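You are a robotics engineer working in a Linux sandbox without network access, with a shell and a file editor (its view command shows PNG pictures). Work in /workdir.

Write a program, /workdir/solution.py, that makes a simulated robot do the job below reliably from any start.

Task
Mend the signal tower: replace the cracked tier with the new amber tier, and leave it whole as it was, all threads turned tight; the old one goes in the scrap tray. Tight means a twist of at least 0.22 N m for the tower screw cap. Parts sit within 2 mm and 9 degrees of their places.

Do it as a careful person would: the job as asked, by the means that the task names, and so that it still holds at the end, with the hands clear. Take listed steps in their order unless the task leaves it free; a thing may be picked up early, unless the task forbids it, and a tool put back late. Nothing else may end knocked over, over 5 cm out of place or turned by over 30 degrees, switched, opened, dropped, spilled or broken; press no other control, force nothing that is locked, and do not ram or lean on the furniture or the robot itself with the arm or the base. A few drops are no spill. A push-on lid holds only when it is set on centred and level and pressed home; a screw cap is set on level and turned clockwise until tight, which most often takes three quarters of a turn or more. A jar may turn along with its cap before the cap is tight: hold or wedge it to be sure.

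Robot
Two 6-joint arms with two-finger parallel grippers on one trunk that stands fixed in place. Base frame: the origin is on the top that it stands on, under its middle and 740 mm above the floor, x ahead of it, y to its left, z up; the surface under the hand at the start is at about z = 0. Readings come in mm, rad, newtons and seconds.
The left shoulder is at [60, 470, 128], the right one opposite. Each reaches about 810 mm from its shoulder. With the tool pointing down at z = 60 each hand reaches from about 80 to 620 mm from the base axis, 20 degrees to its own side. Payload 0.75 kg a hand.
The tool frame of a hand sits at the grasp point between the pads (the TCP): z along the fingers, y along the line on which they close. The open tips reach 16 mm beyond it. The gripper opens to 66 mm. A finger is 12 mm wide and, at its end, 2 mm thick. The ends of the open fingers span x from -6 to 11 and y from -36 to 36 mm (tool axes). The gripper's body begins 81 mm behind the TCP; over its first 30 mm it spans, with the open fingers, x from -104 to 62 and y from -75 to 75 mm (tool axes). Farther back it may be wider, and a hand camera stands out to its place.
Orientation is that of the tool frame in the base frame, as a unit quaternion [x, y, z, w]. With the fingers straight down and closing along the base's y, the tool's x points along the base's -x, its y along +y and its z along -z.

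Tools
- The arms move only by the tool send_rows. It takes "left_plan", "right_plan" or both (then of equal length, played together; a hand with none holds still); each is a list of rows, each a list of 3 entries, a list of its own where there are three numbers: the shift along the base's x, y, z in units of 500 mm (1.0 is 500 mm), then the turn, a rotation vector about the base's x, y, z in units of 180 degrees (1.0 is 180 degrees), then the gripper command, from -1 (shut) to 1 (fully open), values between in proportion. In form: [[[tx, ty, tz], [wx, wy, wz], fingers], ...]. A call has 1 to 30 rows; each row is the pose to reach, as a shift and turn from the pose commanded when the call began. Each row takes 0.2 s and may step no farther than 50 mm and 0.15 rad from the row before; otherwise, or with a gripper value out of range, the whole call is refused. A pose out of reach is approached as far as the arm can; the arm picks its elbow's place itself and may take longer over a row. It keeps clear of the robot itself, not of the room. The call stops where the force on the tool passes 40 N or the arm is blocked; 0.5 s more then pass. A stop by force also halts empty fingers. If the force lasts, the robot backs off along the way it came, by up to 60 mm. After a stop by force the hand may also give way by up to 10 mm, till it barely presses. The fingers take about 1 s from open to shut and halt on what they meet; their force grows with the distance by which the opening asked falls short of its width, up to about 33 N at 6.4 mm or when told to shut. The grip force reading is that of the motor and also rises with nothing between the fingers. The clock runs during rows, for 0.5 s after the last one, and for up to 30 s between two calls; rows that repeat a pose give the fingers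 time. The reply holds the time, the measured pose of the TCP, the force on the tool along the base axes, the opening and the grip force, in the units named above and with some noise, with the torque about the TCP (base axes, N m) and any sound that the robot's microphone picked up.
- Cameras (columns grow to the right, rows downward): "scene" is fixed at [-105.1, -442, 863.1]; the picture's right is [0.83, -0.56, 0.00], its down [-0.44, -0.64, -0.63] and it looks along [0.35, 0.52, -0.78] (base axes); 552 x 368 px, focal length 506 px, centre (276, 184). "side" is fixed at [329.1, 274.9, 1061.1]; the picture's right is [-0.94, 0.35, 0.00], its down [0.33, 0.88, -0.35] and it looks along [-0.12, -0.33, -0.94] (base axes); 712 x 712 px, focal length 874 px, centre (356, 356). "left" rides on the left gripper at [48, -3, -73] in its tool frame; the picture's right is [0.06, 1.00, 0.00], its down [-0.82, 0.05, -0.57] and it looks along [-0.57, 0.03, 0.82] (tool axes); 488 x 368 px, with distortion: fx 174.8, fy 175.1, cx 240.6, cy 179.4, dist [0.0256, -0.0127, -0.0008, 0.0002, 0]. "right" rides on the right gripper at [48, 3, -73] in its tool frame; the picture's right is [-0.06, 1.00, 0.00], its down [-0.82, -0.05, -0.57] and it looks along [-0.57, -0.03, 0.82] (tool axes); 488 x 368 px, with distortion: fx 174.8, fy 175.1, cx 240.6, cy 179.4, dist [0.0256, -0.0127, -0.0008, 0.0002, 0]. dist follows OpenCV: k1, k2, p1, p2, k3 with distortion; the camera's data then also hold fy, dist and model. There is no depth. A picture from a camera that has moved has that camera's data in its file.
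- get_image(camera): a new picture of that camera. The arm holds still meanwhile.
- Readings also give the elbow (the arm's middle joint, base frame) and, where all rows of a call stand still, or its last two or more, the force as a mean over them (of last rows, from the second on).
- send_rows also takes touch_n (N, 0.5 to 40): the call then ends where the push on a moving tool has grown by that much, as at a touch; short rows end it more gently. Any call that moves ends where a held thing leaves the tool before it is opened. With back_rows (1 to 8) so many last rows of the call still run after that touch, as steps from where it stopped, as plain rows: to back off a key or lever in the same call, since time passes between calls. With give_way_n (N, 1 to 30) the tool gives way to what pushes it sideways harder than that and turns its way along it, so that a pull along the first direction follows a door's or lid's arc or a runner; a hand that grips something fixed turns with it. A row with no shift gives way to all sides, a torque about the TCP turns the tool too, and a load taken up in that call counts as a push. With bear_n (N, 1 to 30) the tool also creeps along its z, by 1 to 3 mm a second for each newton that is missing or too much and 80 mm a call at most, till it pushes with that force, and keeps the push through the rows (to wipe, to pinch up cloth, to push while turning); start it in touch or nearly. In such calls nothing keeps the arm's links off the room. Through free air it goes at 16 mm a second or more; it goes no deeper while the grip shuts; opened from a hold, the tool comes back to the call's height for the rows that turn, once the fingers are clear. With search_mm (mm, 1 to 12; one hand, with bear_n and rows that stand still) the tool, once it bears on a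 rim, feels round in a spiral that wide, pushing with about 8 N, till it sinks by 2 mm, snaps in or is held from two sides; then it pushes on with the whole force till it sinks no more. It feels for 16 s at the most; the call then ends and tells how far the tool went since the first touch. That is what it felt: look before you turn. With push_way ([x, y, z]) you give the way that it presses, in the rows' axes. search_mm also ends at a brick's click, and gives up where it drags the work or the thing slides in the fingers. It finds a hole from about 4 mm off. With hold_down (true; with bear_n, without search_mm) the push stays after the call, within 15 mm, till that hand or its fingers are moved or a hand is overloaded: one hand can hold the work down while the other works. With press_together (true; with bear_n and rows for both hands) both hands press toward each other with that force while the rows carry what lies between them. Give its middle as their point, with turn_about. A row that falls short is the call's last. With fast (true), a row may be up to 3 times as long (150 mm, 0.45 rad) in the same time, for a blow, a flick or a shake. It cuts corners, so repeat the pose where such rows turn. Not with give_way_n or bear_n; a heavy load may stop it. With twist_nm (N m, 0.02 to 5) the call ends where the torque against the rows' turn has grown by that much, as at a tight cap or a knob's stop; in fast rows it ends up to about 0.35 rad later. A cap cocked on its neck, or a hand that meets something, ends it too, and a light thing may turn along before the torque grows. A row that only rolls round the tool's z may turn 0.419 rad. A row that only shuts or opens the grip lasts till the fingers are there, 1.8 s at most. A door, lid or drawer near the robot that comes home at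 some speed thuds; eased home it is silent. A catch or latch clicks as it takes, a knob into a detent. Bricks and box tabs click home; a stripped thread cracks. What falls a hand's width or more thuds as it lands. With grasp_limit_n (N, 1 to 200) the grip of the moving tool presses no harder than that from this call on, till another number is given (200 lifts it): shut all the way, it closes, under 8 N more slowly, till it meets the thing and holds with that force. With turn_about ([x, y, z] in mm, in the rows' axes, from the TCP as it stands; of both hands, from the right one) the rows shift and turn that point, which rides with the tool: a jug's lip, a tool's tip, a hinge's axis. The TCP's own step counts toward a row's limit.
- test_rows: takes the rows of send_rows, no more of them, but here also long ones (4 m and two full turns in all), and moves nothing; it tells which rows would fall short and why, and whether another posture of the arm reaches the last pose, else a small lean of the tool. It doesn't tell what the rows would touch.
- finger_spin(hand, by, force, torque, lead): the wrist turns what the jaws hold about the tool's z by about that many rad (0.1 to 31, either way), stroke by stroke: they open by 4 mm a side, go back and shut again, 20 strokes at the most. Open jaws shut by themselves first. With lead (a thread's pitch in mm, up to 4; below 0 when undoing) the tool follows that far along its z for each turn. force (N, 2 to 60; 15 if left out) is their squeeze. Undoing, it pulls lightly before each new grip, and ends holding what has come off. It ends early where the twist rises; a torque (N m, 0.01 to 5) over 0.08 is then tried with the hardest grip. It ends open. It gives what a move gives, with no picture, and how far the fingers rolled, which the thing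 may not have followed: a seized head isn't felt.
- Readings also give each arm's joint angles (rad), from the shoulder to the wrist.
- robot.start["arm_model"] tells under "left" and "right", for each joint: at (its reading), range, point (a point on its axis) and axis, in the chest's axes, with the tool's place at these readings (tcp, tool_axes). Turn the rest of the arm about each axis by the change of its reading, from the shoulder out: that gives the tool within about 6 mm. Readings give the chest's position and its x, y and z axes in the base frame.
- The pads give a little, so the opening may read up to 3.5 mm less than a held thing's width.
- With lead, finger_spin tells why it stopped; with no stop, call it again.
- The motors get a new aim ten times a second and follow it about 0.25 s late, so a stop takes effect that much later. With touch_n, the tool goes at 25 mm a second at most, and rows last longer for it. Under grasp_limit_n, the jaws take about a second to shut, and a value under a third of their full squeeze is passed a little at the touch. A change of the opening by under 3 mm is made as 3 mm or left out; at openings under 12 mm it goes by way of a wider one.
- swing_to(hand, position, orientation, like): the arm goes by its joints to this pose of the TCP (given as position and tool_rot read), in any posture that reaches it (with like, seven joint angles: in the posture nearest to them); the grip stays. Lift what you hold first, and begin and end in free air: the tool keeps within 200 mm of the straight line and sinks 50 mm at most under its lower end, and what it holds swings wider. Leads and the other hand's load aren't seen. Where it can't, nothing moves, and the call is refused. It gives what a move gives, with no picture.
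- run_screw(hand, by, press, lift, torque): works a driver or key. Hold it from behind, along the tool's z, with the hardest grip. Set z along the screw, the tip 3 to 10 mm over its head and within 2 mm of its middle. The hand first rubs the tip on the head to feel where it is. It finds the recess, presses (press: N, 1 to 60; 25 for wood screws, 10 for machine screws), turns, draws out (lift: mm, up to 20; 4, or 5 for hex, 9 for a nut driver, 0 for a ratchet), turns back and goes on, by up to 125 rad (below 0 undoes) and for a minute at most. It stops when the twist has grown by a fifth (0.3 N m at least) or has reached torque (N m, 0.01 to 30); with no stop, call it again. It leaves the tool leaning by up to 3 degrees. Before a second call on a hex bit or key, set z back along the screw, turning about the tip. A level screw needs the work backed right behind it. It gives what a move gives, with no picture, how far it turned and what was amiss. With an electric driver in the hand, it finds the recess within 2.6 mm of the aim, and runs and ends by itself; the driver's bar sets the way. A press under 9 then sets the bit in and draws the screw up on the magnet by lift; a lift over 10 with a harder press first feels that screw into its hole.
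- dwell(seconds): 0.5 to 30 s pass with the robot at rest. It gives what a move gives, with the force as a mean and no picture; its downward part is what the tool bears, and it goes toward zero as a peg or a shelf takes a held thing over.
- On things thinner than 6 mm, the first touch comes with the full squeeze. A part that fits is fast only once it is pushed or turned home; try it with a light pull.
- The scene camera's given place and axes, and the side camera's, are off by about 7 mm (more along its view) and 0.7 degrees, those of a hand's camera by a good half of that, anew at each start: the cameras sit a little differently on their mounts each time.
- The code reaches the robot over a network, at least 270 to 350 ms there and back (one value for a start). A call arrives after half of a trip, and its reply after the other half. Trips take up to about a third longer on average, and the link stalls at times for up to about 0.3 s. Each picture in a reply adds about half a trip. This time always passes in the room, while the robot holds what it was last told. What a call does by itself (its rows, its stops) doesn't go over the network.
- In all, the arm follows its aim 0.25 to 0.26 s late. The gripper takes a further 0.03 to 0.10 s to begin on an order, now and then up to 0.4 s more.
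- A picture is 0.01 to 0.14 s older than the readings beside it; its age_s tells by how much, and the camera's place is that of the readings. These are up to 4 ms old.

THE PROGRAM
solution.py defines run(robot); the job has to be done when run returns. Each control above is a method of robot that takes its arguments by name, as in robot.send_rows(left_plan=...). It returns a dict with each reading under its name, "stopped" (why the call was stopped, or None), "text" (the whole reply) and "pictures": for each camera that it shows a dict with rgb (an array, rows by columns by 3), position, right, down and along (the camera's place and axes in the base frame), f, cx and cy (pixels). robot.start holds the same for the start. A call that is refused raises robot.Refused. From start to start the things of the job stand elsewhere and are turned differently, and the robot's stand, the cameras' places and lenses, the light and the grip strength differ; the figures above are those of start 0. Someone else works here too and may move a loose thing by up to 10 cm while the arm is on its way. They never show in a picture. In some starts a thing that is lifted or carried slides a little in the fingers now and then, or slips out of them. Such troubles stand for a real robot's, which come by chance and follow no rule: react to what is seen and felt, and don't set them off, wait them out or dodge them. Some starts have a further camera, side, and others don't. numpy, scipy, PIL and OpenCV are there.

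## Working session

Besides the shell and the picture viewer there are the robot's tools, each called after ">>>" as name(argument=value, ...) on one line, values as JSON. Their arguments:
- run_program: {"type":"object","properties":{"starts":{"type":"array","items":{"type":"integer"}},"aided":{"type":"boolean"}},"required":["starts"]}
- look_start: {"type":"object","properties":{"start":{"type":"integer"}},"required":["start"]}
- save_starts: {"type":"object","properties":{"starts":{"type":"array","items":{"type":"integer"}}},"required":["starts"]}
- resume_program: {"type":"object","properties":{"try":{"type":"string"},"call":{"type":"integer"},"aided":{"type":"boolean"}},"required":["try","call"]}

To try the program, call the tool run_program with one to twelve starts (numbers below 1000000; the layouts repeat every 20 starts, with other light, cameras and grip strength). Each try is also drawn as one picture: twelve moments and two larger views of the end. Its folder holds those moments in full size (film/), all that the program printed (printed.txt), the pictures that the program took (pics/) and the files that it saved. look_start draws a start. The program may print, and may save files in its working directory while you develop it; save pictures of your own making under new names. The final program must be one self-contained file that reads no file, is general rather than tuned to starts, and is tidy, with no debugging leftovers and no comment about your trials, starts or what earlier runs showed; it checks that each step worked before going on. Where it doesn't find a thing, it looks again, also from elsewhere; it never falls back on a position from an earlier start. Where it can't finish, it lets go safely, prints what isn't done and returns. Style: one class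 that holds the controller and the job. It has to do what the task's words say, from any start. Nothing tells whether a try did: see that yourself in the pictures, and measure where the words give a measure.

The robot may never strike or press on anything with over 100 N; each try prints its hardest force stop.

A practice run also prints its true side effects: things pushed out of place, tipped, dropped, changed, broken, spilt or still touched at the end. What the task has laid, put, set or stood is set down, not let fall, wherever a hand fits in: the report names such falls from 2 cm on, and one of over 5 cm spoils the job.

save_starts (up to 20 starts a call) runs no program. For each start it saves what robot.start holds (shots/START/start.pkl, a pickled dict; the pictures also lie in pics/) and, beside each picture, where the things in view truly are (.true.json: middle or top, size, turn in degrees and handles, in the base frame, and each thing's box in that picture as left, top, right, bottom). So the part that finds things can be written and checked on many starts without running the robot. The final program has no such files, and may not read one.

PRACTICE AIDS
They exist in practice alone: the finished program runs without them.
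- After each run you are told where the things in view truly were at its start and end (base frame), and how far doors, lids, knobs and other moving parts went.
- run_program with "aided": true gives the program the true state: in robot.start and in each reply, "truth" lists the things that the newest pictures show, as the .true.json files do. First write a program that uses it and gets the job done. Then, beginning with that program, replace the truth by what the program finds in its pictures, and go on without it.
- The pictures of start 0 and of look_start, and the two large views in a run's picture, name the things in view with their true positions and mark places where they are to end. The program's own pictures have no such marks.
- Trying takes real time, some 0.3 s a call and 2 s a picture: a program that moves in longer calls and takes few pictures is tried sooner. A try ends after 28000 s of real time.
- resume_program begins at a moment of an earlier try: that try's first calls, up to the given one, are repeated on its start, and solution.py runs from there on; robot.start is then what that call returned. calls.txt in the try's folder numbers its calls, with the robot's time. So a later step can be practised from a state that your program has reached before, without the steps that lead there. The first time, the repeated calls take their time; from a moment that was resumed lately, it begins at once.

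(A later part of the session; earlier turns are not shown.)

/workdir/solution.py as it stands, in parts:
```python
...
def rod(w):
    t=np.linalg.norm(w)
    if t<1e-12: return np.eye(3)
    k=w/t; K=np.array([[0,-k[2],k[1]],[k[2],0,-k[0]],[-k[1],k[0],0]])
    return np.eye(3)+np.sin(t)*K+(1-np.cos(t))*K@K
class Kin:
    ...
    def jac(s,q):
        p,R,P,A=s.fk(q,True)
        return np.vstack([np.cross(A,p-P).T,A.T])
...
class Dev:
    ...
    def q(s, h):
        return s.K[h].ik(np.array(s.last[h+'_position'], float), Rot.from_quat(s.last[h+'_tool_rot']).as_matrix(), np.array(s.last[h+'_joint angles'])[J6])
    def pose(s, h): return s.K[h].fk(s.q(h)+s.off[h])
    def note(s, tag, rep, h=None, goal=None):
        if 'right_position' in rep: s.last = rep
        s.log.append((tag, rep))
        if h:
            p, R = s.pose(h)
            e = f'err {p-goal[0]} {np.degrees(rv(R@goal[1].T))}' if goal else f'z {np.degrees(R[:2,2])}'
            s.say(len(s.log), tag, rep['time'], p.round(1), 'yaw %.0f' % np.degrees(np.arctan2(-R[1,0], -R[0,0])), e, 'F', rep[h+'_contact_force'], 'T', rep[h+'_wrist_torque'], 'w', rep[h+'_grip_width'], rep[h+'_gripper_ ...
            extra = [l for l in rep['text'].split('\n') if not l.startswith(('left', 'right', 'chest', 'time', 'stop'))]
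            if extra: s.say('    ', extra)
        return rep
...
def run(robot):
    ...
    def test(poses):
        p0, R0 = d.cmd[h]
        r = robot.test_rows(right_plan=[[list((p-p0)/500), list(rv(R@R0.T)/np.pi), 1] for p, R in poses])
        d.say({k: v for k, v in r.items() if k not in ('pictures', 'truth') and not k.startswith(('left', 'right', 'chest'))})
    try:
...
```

View /workdir/dev/a.png

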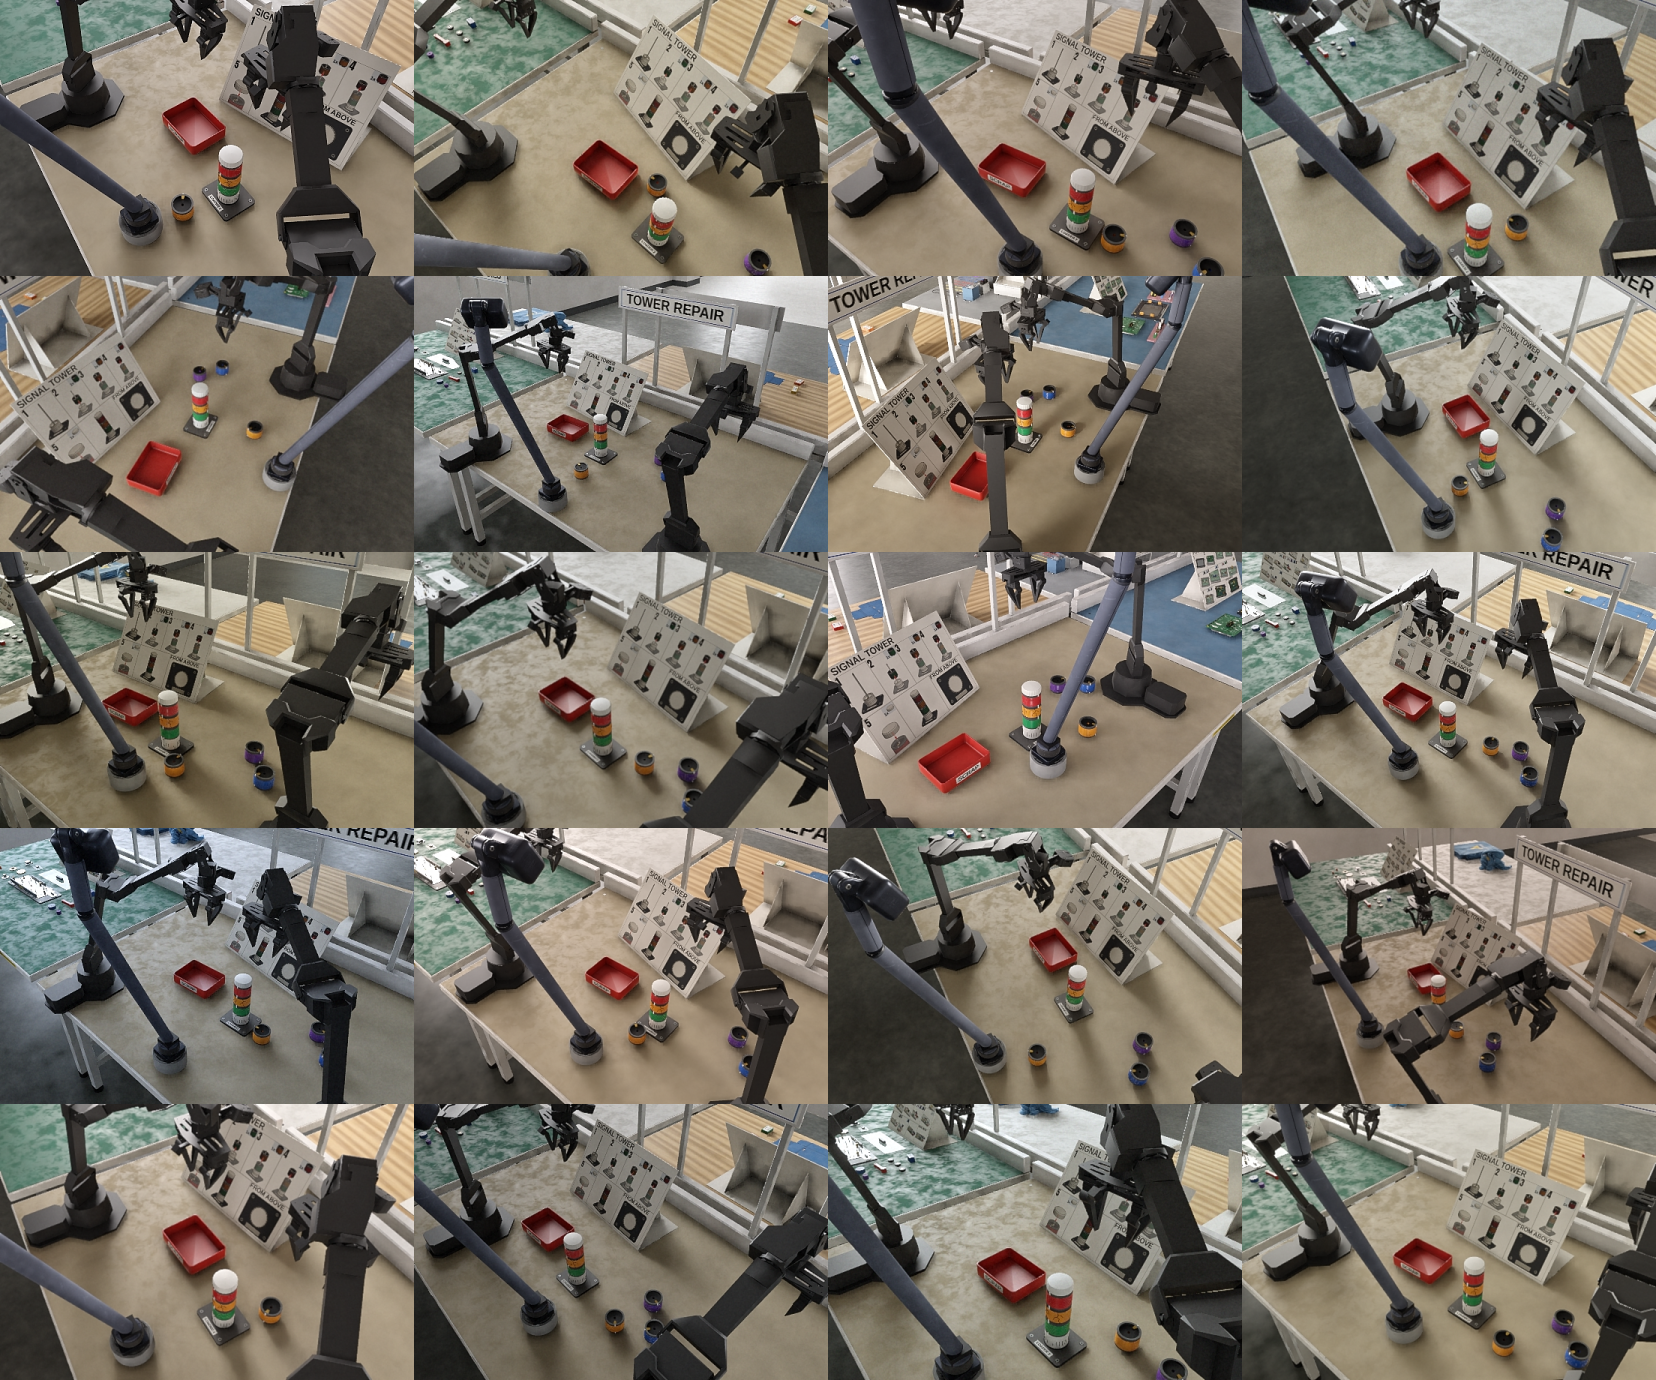

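```bash
mkdir -p /workdir/dev/src; cd /workdir/dev/src
cat > a_head.py <<'P'
"""Mend the signal tower: swap its cracked tier for the new amber one.

Lengths are in mm and angles in rad. A pose is a 4 x 4 matrix in the base frame.
A part's own frame lies in the middle of its foot, with z up and x toward its key.
"""
import itertools
from types import SimpleNamespace

import cv2
import numpy as np
from scipy.optimize import least_squares
from scipy.spatial.transform import Rotation

HANDS = ("left", "right")
JOINTS = [0, 1, 3, 4, 5, 6]
UP = np.array([0.0, 0.0, 1.0])
DEG = np.pi / 180

# The kit.
RADIUS = 26.5
PITCH = 40
FIRST_SEAT = 42
ROD_TOP = 177
PLATE = (49.1, 55.7, 8.8)
LABEL = (32.5, 45.7, 26.8)
TRAY = (80, 60, 40)
TRAY_FLOOR = 4
HEIGHT = {"green": 46, "cracked": 46, "amber": 46, "red": 46, "cap": 18}
COLOUR = {"green": "green", "cracked": "amber", "amber": "amber", "red": "red", "cap": "white"}

# The hand and its way of working.
FINGER = np.array([[9.33, 0.03, 16], [-0.93, -0.11, 16], [12.54, 11.16, -4], [-12.48, 3.14, -14]])
TRAVEL_HEIGHT = 238
MAX_STRETCH = 0.989
MAX_HEADING = 150 * DEG

# Mixes of red, green and blue that rise where an edge is crossed into that colour.
CONTRAST = {
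    "red": (1, -1, 0), "amber": (1, 0, -1), "green": (-1, 1, 0), "blue": (0, 0, 1),
    "white": (0.33, 0.33, 0.33), "dark": (-0.5, -0.5, 0), "black": (-0.33, -0.33, -0.33),
}
TABLE_COLOUR = np.array([145, 130, 108], np.float32)

# The map of the table.
CELL = 4
GRID = np.stack(np.meshgrid(np.arange(-160, 641, CELL), np.arange(-560, 561, CELL), [0.0],
                            indexing="ij"), -1)[:, :, 0]


def turn(vector):
    """The rotation matrix of a rotation vector."""
    return Rotation.from_rotvec(vector).as_matrix()


def frame(position=(0, 0, 0), rotation=np.eye(3)):
    pose = np.eye(4)
    pose[:3, :3], pose[:3, 3] = rotation, position
    return pose


def upright(position, yaw):
    return frame(position, turn(yaw * UP))


def pointing_down(position, yaw, lean=0.0):
    """A tool pose whose camera looks toward yaw and whose fingers lean that way."""
    return frame(position, turn(yaw * UP) @ turn([0, np.pi - lean, 0]))


def moved(pose, shift, rotation=(0, 0, 0)):
    """The pose shifted, and turned about its own origin, along the base axes."""
    return frame(pose[:3, 3] + shift, turn(rotation) @ pose[:3, :3])


def at_height(pose, z):
    return moved(pose, (z - pose[2, 3]) * UP)


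def gap(goal, pose):
    """The shift and the rotation vector that take pose to goal."""
    rotation = Rotation.from_matrix(goal[:3, :3] @ pose[:3, :3].T).as_rotvec()
    return np.r_[goal[:3, 3] - pose[:3, 3], rotation]


def carry(pose, points):
    return points @ pose[:3, :3].T + pose[:3, 3]


def unit(vectors):
    return vectors / (np.linalg.norm(vectors, axis=-1, keepdims=True) + 1e-12)


def swing(a, b):
    """The shortest rotation vector from direction a to direction b."""
    axis = np.cross(unit(a), unit(b))
    return unit(axis) * np.arctan2(np.linalg.norm(axis), unit(a) @ unit(b))


def wrap(angle):
    return (angle + np.pi) % (2 * np.pi) - np.pi


def bearing(vectors):
    return np.arctan2(vectors[..., 1], vectors[..., 0])


def circle(radius, z, angles):
    angles = np.asarray(angles, float)
    return np.stack([radius * np.cos(angles), radius * np.sin(angles), z + 0 * angles], -1)


def ramp(values, low, high):
    return np.clip((values - low) / (high - low), 0, 1)


def arc_edge(radius, z, angles, outward, upward, contrast):
    """Edge points, a row each: place, tangent, the way into the colour and its contrast mix."""
    radial = circle(1, 0, angles)
    return np.c_[circle(radius, z, angles), np.cross(UP, radial), outward * radial + upward * UP,
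                 np.tile(CONTRAST[contrast], (len(radial), 1))]


def line_edge(a, b, inward, count, contrast):
    a, b = np.array(a, float), np.array(b, float)
    share = (np.arange(count)[:, None] + 0.5) / count
    return np.c_[a + share * (b - a), np.tile(np.r_[unit(b - a), inward, CONTRAST[contrast]], (count, 1))]


class TowerMender:
    """The controller of both arms, their eyes and the job."""

    def __init__(self, robot):
        self.robot = robot
        self.state = robot.start
        self.arms = {name: self.make_arm(name) for name in HANDS}
        self.fixed_cameras = {name: None for name in robot.start["pictures"] if name not in HANDS}
        self.gains = {}
        self.tower = None
        self.stack = ["green", "cracked", "red", "cap"]
        self.views = []

P
cat > b_kin.py <<'P'
    # ------------------------------------------------------------------ kinematics

    def make_arm(self, name):
        model = self.state["arm_model"][name]
        chest = np.array(self.state["chest position"], float)
        points = np.array(model["point"])[JOINTS] + chest
        axes = unit(np.array(model["axis"])[JOINTS])
        twists = np.zeros((6, 4, 4))
        twists[:, :3, :3] = np.cross(np.eye(3), axes[:, None])
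        twists[:, :3, 3] = np.cross(points, axes)
        rotation = Rotation.from_matrix(np.array(model["tool_axes"]).T).as_matrix()
        home = frame(model["tcp"] + chest, rotation)
        shoulder, elbow, wrist = points[[1, 2, 4]]
        return SimpleNamespace(
            name=name, side=np.sign(shoulder[1]), at=np.array(model["at"])[JOINTS], home=home,
            points=points, axes=axes, twists=twists, shoulder=shoulder,
            span=np.linalg.norm(elbow - shoulder) + np.linalg.norm(wrist - elbow),
            hand_length=np.linalg.norm(home[:3, 3] - wrist),
            offsets=np.zeros(6), given_mount=None, rough_mount=None, mount=None, sightings=[],
            lag_rising=np.radians([-0.1, 0.1, 0.05, -0.1, -0.15, -0.3]),
            lag_falling=np.radians([0.12, 2.15, 0.7, 0.15, 0.25, 0.3]),
            command=None, fingers=1.0, held=None, drag=0.0)

    @staticmethod
    def chain(arm, joints):
        """The motions of the base and of each link, away from the model's posture."""
        angles = (joints - arm.at)[:, None, None]
        steps = np.eye(4) + np.sin(angles) * arm.twists + (1 - np.cos(angles)) * arm.twists @ arm.twists
        return np.array(list(itertools.accumulate(steps, np.matmul)))

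    def forward(self, arm, joints):
        return self.chain(arm, joints)[-1] @ arm.home

    def jacobian(self, arm, joints):
        links = self.chain(arm, joints)
        axes = np.einsum("jab,jb->ja", links[:, :3, :3], arm.axes)
        points = np.einsum("jab,jb->ja", links[:, :3, :3], arm.points) + links[:, :3, 3]
        return np.c_[np.cross(axes, (links[-1] @ arm.home)[:3, 3] - points), axes].T

    def inverse(self, arm, pose, joints):
        """The joint angles near the given ones that put the tool at pose."""
        scale = np.array([1, 1, 1, 200, 200, 200])
        for _ in range(40):
            jacobian = self.jacobian(arm, joints) * scale[:, None]
            error = gap(pose, self.forward(arm, joints)) * scale
            step = np.linalg.solve(jacobian.T @ jacobian + 25 * np.eye(6), jacobian.T @ error)
            joints = joints + step / max(1, np.abs(step).max() / 0.3)
            if np.abs(step).max() < 1e-5:
                break
        return joints

    def reading(self, arm, what):
        return np.array(self.state[f"{arm.name}_{what}"], float)

    def read_pose(self, arm):
        return frame(self.reading(arm, "position"), Rotation.from_quat(self.reading(arm, "tool_rot")).as_matrix())

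    def joints(self, arm, pose=None):
        """The joint readings that go with a pose as the motors read it."""
        pose = self.read_pose(arm) if pose is None else pose
        return self.inverse(arm, pose, self.reading(arm, "joint angles")[JOINTS])

    def tool(self, arm):
        """Where the tool truly is."""
        return self.forward(arm, self.joints(arm) + arm.offsets)

    @staticmethod
    def wrist(arm, poses):
        """The wrist's place, seen from the shoulder."""
        return poses[..., :3, 3] - arm.hand_length * poses[..., :3, 2] - arm.shoulder

    def stretch(self, arm, poses):
        return np.linalg.norm(self.wrist(arm, poses), axis=-1) / arm.span

    def heading(self, arm, poses):
        """How far the hand is rolled from the middle of its range, anticlockwise from above."""
        return wrap(bearing(poses[..., :3, 1]) - np.pi / 2 - bearing(self.wrist(arm, poses)))

    def within_reach(self, arm, pose):
        """The pose, leaned about the TCP as far as the arm needs to reach it."""
        axis = unit(np.cross(pose[:3, 3] - arm.shoulder, UP))
        for _ in range(240):
            if self.stretch(arm, pose) <= MAX_STRETCH:
                return pose
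            pose = moved(pose, 0, axis * 0.25 * DEG)
        raise RuntimeError(f"a place is beyond the reach of the {arm.name} arm")

P
cat > c_motion.py <<'P'
    # ------------------------------------------------------------------ motion

    def send(self, arm, poses, **options):
        """Play poses, given as the motors read them. Tells why the robot stopped, if it did."""
        self.views = []
        for first in range(0, len(poses), 30):
            batch = poses[first:first + 30]
            steps = [gap(pose, arm.command) for pose in batch]
            rows = [[(step[:3] / 500).tolist(), (step[3:] / np.pi).tolist(), arm.fingers] for step in steps]
            self.state = self.robot.send_rows(**{f"{arm.name}_plan": rows}, **options)
            arm.command = self.read_pose(arm) if "now the measured one" in self.state["text"] else batch[-1]
            if self.state["stopped"]:
                return self.state["stopped"]
        return None

    def anchor(self, arm, pose):
        """Go by the joints to a pose in free air, which makes the commanded pose known again."""
        like = np.zeros(7)
        like[JOINTS] = self.joints(arm)
        self.state = self.robot.swing_to(
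            hand=arm.name, position=pose[:3, 3].tolist(), like=like.tolist(),
            orientation=Rotation.from_matrix(pose[:3, :3]).as_quat().tolist())
        arm.command = pose

    def lag(self, arm):
        return self.joints(arm) - self.joints(arm, arm.command)

    def line(self, arm, start, goal, stride):
        """Poses along a straight line, rolling the way that the wrist's range allows."""
        shift = goal[:3, 3] - start[:3, 3]
        tilt = swing(start[:3, 2], goal[:3, 2])
        roll = bearing(((turn(tilt) @ start[:3, :3]).T @ goal[:3, :3])[:, 0])
        yaws = [self.heading(arm, pose) + bearing(self.wrist(arm, pose)) for pose in (start, goal)]
        roll += 2 * np.pi * np.round((yaws[0] - yaws[1] - roll) / (2 * np.pi))
        count = int(max(np.linalg.norm(shift) / stride, np.hypot(np.linalg.norm(tilt), roll) / 0.1)) + 1
        return [self.within_reach(arm, moved(start @ upright((0, 0, 0), roll * t), shift * t, tilt * t))
                for t in np.arange(1, count + 1) / count]

    def follow(self, arm, poses):
        """Move through true poses, commanding each joint ahead by the lag that friction gives it."""
        joints, lag, run, commands = self.joints(arm), self.lag(arm), np.zeros(6), []
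        for pose in poses:
            step = self.inverse(arm, pose, joints + arm.offsets) - arm.offsets - joints
            run = np.where(step * run > 0, run + step, step)
            lag = np.where(step > 0, np.maximum(lag - 8 * step, np.minimum(arm.lag_rising, lag)),
                           np.minimum(lag - 8 * step, np.maximum(arm.lag_falling, lag)))
            joints = joints + step
            commands.append(self.forward(arm, joints - lag))
        stretched = self.stretch(arm, poses[-1]) > 0.96
        stopped = self.send(arm, self.spaced(arm, commands) + commands[-1:] * (5 if stretched else 1))
        if stopped:
            raise RuntimeError(f"the {arm.name} arm was stopped: {stopped}")
        if not stretched:
            self.learn_lag(arm, run)

    @staticmethod
    def spaced(arm, commands):
        """The commands, with rows put in where a step would be too long for the robot."""
        rows = []
        for before, after in zip([arm.command] + commands, commands):
            step = gap(after, before)
            count = int(max(np.linalg.norm(step[:3]) / 45, np.linalg.norm(step[3:]) / 0.14)) + 1
            rows += [moved(before, step[:3] * i / count, step[3:] * i / count) for i in range(1, count + 1)]
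        return rows

    def learn_lag(self, arm, run):
        lag, limit = self.lag(arm), 0.3 * DEG
        arm.lag_rising += (run > 0.02) * np.clip(0.5 * (lag - arm.lag_rising), -limit, limit)
        arm.lag_falling += (run < -0.02) * np.clip(0.5 * (lag - arm.lag_falling), -limit, limit)

    def move(self, arm, goal, stride=25):
        self.follow(arm, self.line(arm, self.tool(arm), goal, stride))

    def settle(self, arm, goal, tolerance=(0.5, 0.5, 1.2, 0.009, 0.009, 0.015)):
        """Home in on a pose by the few joints whose smallest sure steps help most."""
        goal, tolerance = self.within_reach(arm, goal), np.array(tolerance)
        least = np.radians([0.15, 0.3, 0.25, 0.25, 0.25, 0.3])
        scatter = np.radians([0.05, 0.1, 0.08, 0.08, 0.08, 0.15])
        stretched = self.stretch(arm, goal) > 0.96
        miss = gap(goal, self.tool(arm))
        if np.linalg.norm(miss[:3]) > 5 or np.linalg.norm(miss[3:]) > 0.04:
            self.move(arm, goal)
        for _ in range(8):
            joints, error = self.joints(arm), gap(goal, self.tool(arm)) / tolerance
            jacobian = self.jacobian(arm, joints + arm.offsets) / tolerance[:, None]
            best, step = error @ error, None
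            if best < 2:
                return
            for used in np.array(list(itertools.product([True, False], repeat=6))[:-1]):
                wanted = np.zeros(6)
                wanted[used] = np.linalg.lstsq(jacobian[:, used], error, rcond=None)[0]
                trial = np.sign(wanted) * np.maximum(np.abs(wanted), least)
                cost = np.sum((error - jacobian @ trial) ** 2) + np.sum((jacobian * scatter)[:, used] ** 2)
                if cost < best:
                    best, step = cost, trial
            if step is None:
                return
            lag = np.select([step > 0, step < 0], [arm.lag_rising, arm.lag_falling],
                            (arm.lag_rising + arm.lag_falling) / 2)
            command = self.forward(arm, joints + step - lag)
            self.send(arm, self.spaced(arm, [command] * (6 if stretched else 2)))
            if not stretched:
                made = self.joints(arm) - joints
                change = np.where(np.abs(made) < least / 4, -np.sign(step) * least / 2, 0.3 * (made - step))
                arm.lag_rising += (step > 0) * np.clip(change, -least, least)
                arm.lag_falling += (step < 0) * np.clip(change, -least, least)

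    def grip(self, arm, fingers):
        arm.fingers = fingers
        self.send(arm, [arm.command] * 2)

P
cat > d_cam.py <<'P'
    # ------------------------------------------------------------------ cameras

    def look(self, camera, picture=None):
        """A view: the picture, balanced on the table's colour, with the camera's best known pose."""
        if picture is None:
            picture = self.robot.get_image(camera=camera)["pictures"][camera]
        axes = Rotation.from_matrix(np.array([picture[key] for key in ("right", "down", "along")]).T)
        view = SimpleNamespace(
            camera=camera, pose=frame(picture["position"], axes.as_matrix()),
            image=cv2.GaussianBlur(picture["rgb"].astype(np.float32), (0, 0), 0.6),
            open=np.ones(picture["rgb"].shape[:2], np.float32),
            focal=np.array([picture["f"], picture.get("fy", picture["f"])]),
            centre=np.array([picture["cx"], picture["cy"]]) - 0.5,
            distortion=picture.get("dist", np.zeros(5)))
        if camera in HANDS:
            self.mount_view(self.arms[camera], view)
        elif self.fixed_cameras[camera] is not None:
            view.pose = self.fixed_cameras[camera]
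        if camera not in self.gains:
            self.gains[camera] = TABLE_COLOUR / self.table_colour(view)
        view.image *= self.gains[camera]
        return view

    def mount_view(self, arm, view):
        """Place a hand's view by the calibrated arm, and blank its fingers."""
        width = self.reading(arm, "grip_width")
        fingers = [(FINGER + [0, width / 2, 0]) * [1, side, 1] for side in (1, -1)]
        if arm.given_mount is None:
            arm.given_mount = np.linalg.inv(self.read_pose(arm)) @ view.pose
            arm.mount = arm.rough_mount = self.find_mount(arm, view, fingers)
        view.joints = self.joints(arm, view.pose @ np.linalg.inv(arm.given_mount))
        view.pose = arm.mount
        for near, far, near_root, far_root in fingers:
            outline = self.project(view, np.array([near, far, near_root, far_root]))
            rays = outline[:2] + 600 * unit(outline[2:] - outline[:2])
            self.blank(view, np.r_[outline[:2], rays, [[rays[0, 0], rays[1, 1]]]])
        view.pose = self.forward(arm, view.joints + arm.offsets) @ arm.mount

    def find_mount(self, arm, view, fingers):
        """Where the camera truly sits on the hand, told by the fingertips in its picture."""
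        edges = []
        for corners in fingers:
            for a, b, start, end in ((0, 1, 0.2, 0.8), (0, 2, 0.1, 1), (1, 3, 0.1, 1)):
                a, b = corners[a], corners[b]
                edges.append(line_edge(a + start * (b - a), a + end * (b - a),
                                       unit(corners.mean(0) - (a + b) / 2), 9, "black"))
        edges = np.vstack(edges)
        view.pose = arm.given_mount
        shifts = np.mgrid[-12:13, -12:13, -21:22:1.5].reshape(3, -1).T @ view.pose[:3, :3].T
        fit = self.register(view, lambda eye: edges, np.eye(4), [20, 20, 20, 1e-5, 1e-5, 1e-5], shifts, (3, 2))
        return np.linalg.inv(fit.pose) @ view.pose if fit.quality > 0.5 else view.pose

    def table_colour(self, view):
        ground = GRID[(np.abs(GRID[..., 0] - 200) < 200) & (np.abs(GRID[..., 1]) < 400)]
        pixels = self.project(view, ground)
        colours = self.sample(view.image, pixels)[self.sample(view.open, pixels) > 0.99]
        brightness = colours.sum(1)
        low, high = np.percentile(brightness, [45, 85])
        return np.median(colours[(brightness >= low) & (brightness <= high)], axis=0)

    @staticmethod
    def project(view, points):
        local = (points - view.pose[:3, 3]) @ view.pose[:3, :3]
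        depth = np.maximum(local[..., 2], 1e-3)
        x, y = local[..., 0] / depth, local[..., 1] / depth
        r2 = np.minimum(x * x + y * y, 4)
        k1, k2, p1, p2, k3 = view.distortion
        radial = 1 + r2 * (k1 + r2 * (k2 + r2 * k3))
        bent = np.stack([x * radial + 2 * p1 * x * y + p2 * (r2 + 2 * x * x),
                         y * radial + 2 * p2 * x * y + p1 * (r2 + 2 * y * y)], -1)
        return np.clip(bent * view.focal + view.centre, -2000, 2000)

    @staticmethod
    def sample(image, pixels):
        """The image's values at pixels of any shape; zero outside it."""
        flat = pixels.reshape(-1, 2).astype(np.float32)
        padded = np.resize(flat, (len(flat) // 1024 + 1, 1024, 2))
        values = cv2.remap(image, padded, None, cv2.INTER_LINEAR).reshape(-1, *image.shape[2:])
        return values[:len(flat)].reshape(pixels.shape[:-1] + image.shape[2:])

    @staticmethod
    def blank(view, pixels):
        """Leave what lies within these pixels out of account."""
        hull = cv2.convexHull(np.round(pixels).astype(np.int32))
        cv2.fillConvexPoly(view.open, hull, 0)
        cv2.polylines(view.open, [hull], True, 0, 7)

    # ------------------------------------------------------------------ fitting edges

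    def edge_pixels(self, view, pose, edges):
        """Where edges lie in the picture, with their tangents and their normals into the colour."""
        pixels, ahead, inside = (self.project(view, carry(pose, edges[:, :3] + 0.2 * step))
                                 for step in (0, edges[:, 3:6], edges[:, 6:9]))
        tangents = unit(ahead - pixels)
        normals = tangents[:, ::-1] * [-1, 1]
        return pixels, tangents, normals * np.sign(np.sum((inside - pixels) * normals, 1, keepdims=True))

    def best_shift(self, view, pose, edges, shifts):
        """Of the given shifts, the one that lays the edges best on the picture's."""
        smooth = cv2.GaussianBlur(view.image, (0, 0), 1.2)
        normals = self.edge_pixels(view, pose, edges)[2]
        pixels = self.project(view, carry(pose, edges[:, :3]) + shifts[:, None])
        rise = self.sample(smooth, pixels + normals) - self.sample(smooth, pixels - normals)
        rise = np.clip(np.sum(rise * edges[:, 9:], -1), -4, 14) * (self.sample(view.open, pixels) > 0.99)
        return shifts[np.argmax(rise.sum(1))]

    def find_edges(self, view, pose, edges, reach):
        """For each edge point: the step found within reach pixels, its normal and its weight."""
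        pixels, tangents, normals = self.edge_pixels(view, pose, edges)
        across = np.arange(-reach - 1, reach + 1.01, 0.25)
        strips = (pixels[:, None, None] + normals[:, None, None] * across[:, None, None]
                  + tangents[:, None, None] * np.array([[-1], [0], [1]]))
        profile = np.einsum("nslc,nc->ns", self.sample(view.image, strips), edges[:, 9:]) / 3
        rise, across = profile[:, 8:] - profile[:, :-8], across[4:-4]
        peaks = (rise[:, 2:-2] >= rise[:, 1:-3]) & (rise[:, 2:-2] >= rise[:, 3:-1])
        merit = rise[:, 2:-2] * peaks * np.exp(-0.5 * (across[2:-2] / reach) ** 2)
        index, rows = np.argmax(merit, 1) + 2, np.arange(len(edges))
        before, peak, after = (rise[rows, index + k] for k in (-2, 0, 2))
        fraction = np.clip(0.5 * (before - after) / np.minimum(before - 2 * peak + after, -1e-6), -1, 1)
        found = pixels + normals * (across[index] + 0.5 * fraction)[:, None]
        seen = self.sample(view.open, strips).min((1, 2)) > 0.99
        return found, normals, seen * (merit.max(1) > 6) * np.minimum(1, peak / 20), seen

    def register(self, view, outline, guess, spread, shifts=None, reaches=(5, 3, 2, 2)):
        """Fit the pose of a thing whose outline(eye) gives its edges as seen from eye.

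        spread tells how far the guess may be off along and about the base axes.
        """
        def edges_at(pose):
            return outline(carry(np.linalg.inv(pose), view.pose[:3, 3]))

        def misses(step, edges, found, normals, weights):
            pixels = self.project(view, carry(moved(guess, step[:3], step[3:]), edges[:, :3]))
            return np.r_[np.sum((pixels - found) * normals, 1) * weights, 0.6 * step / spread]

        step = np.zeros(6)
        if shifts is not None:
            step[:3] = self.best_shift(view, guess, edges_at(guess), shifts)
        for reach in reaches:
            pose = moved(guess, step[:3], step[3:])
            edges = edges_at(pose)
            found, normals, weights, seen = self.find_edges(view, pose, edges, reach)
            result = least_squares(misses, step, args=(edges, found, normals, weights), x_scale="jac",
                                   loss=self.forgiving_loss, f_scale=reach / 4, max_nfev=25)
            step = result.x
        good = (weights > 0) & (np.abs(result.fun[:-6]) < 0.8 * weights)
        return SimpleNamespace(
            pose=moved(guess, step[:3], step[3:]), quality=good.sum() / max(seen.sum(), 0.3 * len(seen)),
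            covariance=0.6 ** 2 * np.linalg.inv(result.jac.T @ result.jac))

    @staticmethod
    def forgiving_loss(squares):
        """Cauchy's loss for the edges, and plain squares for the six terms of the prior."""
        loss = np.array([np.log1p(squares), 1 / (1 + squares), np.zeros(len(squares))])
        loss[0, -6:], loss[1, -6:] = squares[-6:], 1
        return loss

    @staticmethod
    def facing(eye):
        """The bearing of eye from a part's axis, and half the arc of the side that it sees."""
        return bearing(eye), np.arccos(min(1, (RADIUS + 0.5) / np.hypot(eye[0], eye[1])))

    def side_edges(self, name, eye, foot=0):
        """The edges of a tier's coloured band, or of the cap's foot."""
        middle, half = self.facing(eye)
        angles = middle + half * np.linspace(-0.85, 0.85, 17)
        if half < 0.3:
            return []
        if name == "cap":
            return [arc_edge(RADIUS - 0.15, foot, angles, 0, 1, "blue")]
        colour = COLOUR[name]
        edges = [arc_edge(RADIUS, foot + 9.7, angles, 0, 1, colour), arc_edge(RADIUS, foot + 40, angles, 0, -1, colour)]
        for radial in circle(1, 0, [middle - half, middle + half]):
            flank = (RADIUS + 0.75) * radial + foot * UP
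            edges.append(line_edge(flank + 13 * UP, flank + 37 * UP, -radial, 5, colour))
        return edges

    def top_edges(self, name, eye, foot=0):
        """The far edge of a part's top, and the inside of a tier's rim."""
        middle, half = self.facing(eye)
        far = middle + np.pi + (np.pi - half - 0.1) * np.linspace(-1, 1, 49)
        if name == "cap":
            return [arc_edge(RADIUS, foot + HEIGHT[name], far, -1, 0, "blue")]
        return [arc_edge(21, foot + HEIGHT[name], np.arange(48) * 7.5 * DEG, 1, 0, "white"),
                arc_edge(RADIUS, foot + HEIGHT[name], far[::2], -1, 0, "dark")]

    def part_outline(self, name):
        return lambda eye: np.vstack(self.side_edges(name, eye) + self.top_edges(name, eye))

    def tower_outline(self, eye):
        """The edges of the plate, its label, the white base and the stack."""
        x, y, z = PLATE
        inner, outer, half_length = LABEL
        plate = [line_edge((inner, -24, z), (inner, 24, z), (1, 0, 0), 10, "white"),
                 line_edge((outer, -24, z), (outer, 24, z), (-1, 0, 0), 10, "white")]
        for side in (1, -1):
            low_x, low_y = z * (side * eye[0] < x), z * (side * eye[1] < y)
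            plate += [line_edge((side * x, -46, low_x), (side * x, 46, low_x), (-side, 0, 0), 16, "dark"),
                      line_edge((-39, side * y, low_y), (39, side * y, low_y), (0, -side, 0), 14, "dark"),
                      line_edge((inner + 2, side * half_length, z), (outer - 2, side * half_length, z),
                                (0, -side, 0), 3, "white")]
        plate = np.vstack(plate)
        sight = plate[:, None, :3] + np.linspace(0, 1, 200)[:, None] * (eye - plate[:, None, :3])
        behind = (np.hypot(sight[..., 0], sight[..., 1]) < RADIUS + 3) & (sight[..., 2] < self.stack_top() + 2)
        edges = [plate[~behind.any(1)]]
        middle, half = self.facing(eye)
        if half > 0.3:
            angles = middle + half * np.linspace(-0.85, 0.85, 17)
            edges += [arc_edge(RADIUS, 10.3, angles, 0, 1, "white"), arc_edge(RADIUS, 48, angles, 0, -1, "white")]
        for level, name in enumerate(self.stack):
            edges += self.side_edges(name, eye, self.seat(level, name))
        if self.stack[-1] == "cap":
            edges += self.top_edges("cap", eye, self.seat(len(self.stack) - 1, "cap"))
        return np.vstack(edges)

    @staticmethod
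    def seat(level, name):
        """The height of a part's foot on the rod. A tier's foot reaches into the tier below."""
        return FIRST_SEAT + PITCH * level + (HEIGHT["green"] - PITCH if name == "cap" else 0)

    def stack_top(self):
        return self.seat(len(self.stack) - 1, self.stack[-1]) + HEIGHT[self.stack[-1]]

P
cd /workdir; cat > dev/src/z_collect.py <<'P'

def run(robot):
    import pickle
    m = TowerMender(robot); out = {'start': robot.start, 'pics': []}
    for arm in m.arms.values():
        m.anchor(arm, pointing_down((230, arm.side * 340, 330), -arm.side * np.pi / 2, 15 * DEG))
    def pic(c):
        r = robot.get_image(camera=c); out['pics'].append((c, dict(m.state), r['pictures'][c], r.get('truth')))
    for c in robot.start['pictures']: pic(c)
    T = {t['name']: t for p in out['pics'] for t in p[3]}
    c = np.array(T['red tier']['centre']) * [1, 1, 0]
    for arm in m.arms.values():
        az = bearing(c - arm.shoulder); home = arm.command
        for dyaw, z in ((-40, 300), (40, 275)):
            yaw = az + arm.side * dyaw * DEG
            m.move(arm, pointing_down(c + circle(-100, z, yaw), yaw)); pic(arm.name)
        m.move(arm, home)
    pickle.dump(out, open('log.pkl', 'wb'))
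P
cat dev/src/{a_head,b_kin,c_motion,d_cam,z_collect}.py > solution.py; python3 -c "
import solution,pickle,types
s=pickle.load(open('shots/0/start.pkl','rb')); print([k for k in s])
m=solution.TowerMender(types.SimpleNamespace(start=s))
import numpy as np
for a in m.arms.values():
    print(a.span,a.hand_length,solution.gap(m.tool(a),m.read_pose(a)),np.degrees(m.heading(a,m.tool(a))),np.degrees(m.joints(a)))
    v=m.look(a.name,s['pictures'][a.name]); print(a.mount[:3,3],a.given_mount[:3,3],m.gains)
import cv2; cv2.imwrite('dev/a.png',(v.image*(.5+.5*v.open[...,None]))[...,::-1]+40*(1-v.open[...,None])*[0,0,1])
"
```

```text
['stopped', 'text', 'time', 'left_position', 'left_tool_rot', 'left_contact_force', 'left_wrist_torque', 'left_grip_width', 'left_gripper_force', 'left_joint angles', 'left_elbow', 'right_position', 'right_tool_rot', 'right_contact_force', 'right_wrist_torque', 'right_grip_width', 'right_gripper_force', 'right_joint angles', 'right_elbow', 'chest position', 'chest axes', 'pictures', 'arm_model']
605.8736751674521 199.71514714713052 [ 4.66209173e-07 -1.01536205e-06  1.26624963e-06  7.36669175e-09
  2.85699571e-09  4.46622291e-10] 59.444802546440286 [5.94379527e+01 9.73915011e+00 5.61229377e+01 4.76078585e-02
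 1.14821121e+02 5.94086803e+01]
[ 50.53215248   1.55907788 -75.5216734 ] [ 47.73304188  -2.87826354 -72.04729219] {'left': array([1.0785532, 1.0170791, 0.9767093], dtype=float32)}
605.8315043612597 199.71802622697837 [ 1.70070678e-06  2.74545224e-06  3.34776968e-06 -1.74727116e-08
  1.14688755e-08  1.70285995e-10] -59.823799063124625 [ 5.99383514e+01  1.96943353e+01  4.13652051e+01 -1.03258371e-02
  1.19736763e+02  5.97736491e+01]
[ 44.26212169   4.2975571  -71.83246744] [ 46.9282787    3.52122842 -72.56664253] {'left': array([1.0785532, 1.0170791, 0.9767093], dtype=float32), 'right': array([0.9942679, 0.9731332, 0.9337434], dtype=float32)}[ WARN:0@1.425] global loadsave.cpp:1063 imwrite_ Unsupported depth image for selected encoder is fallbacked to CV_8U.
```

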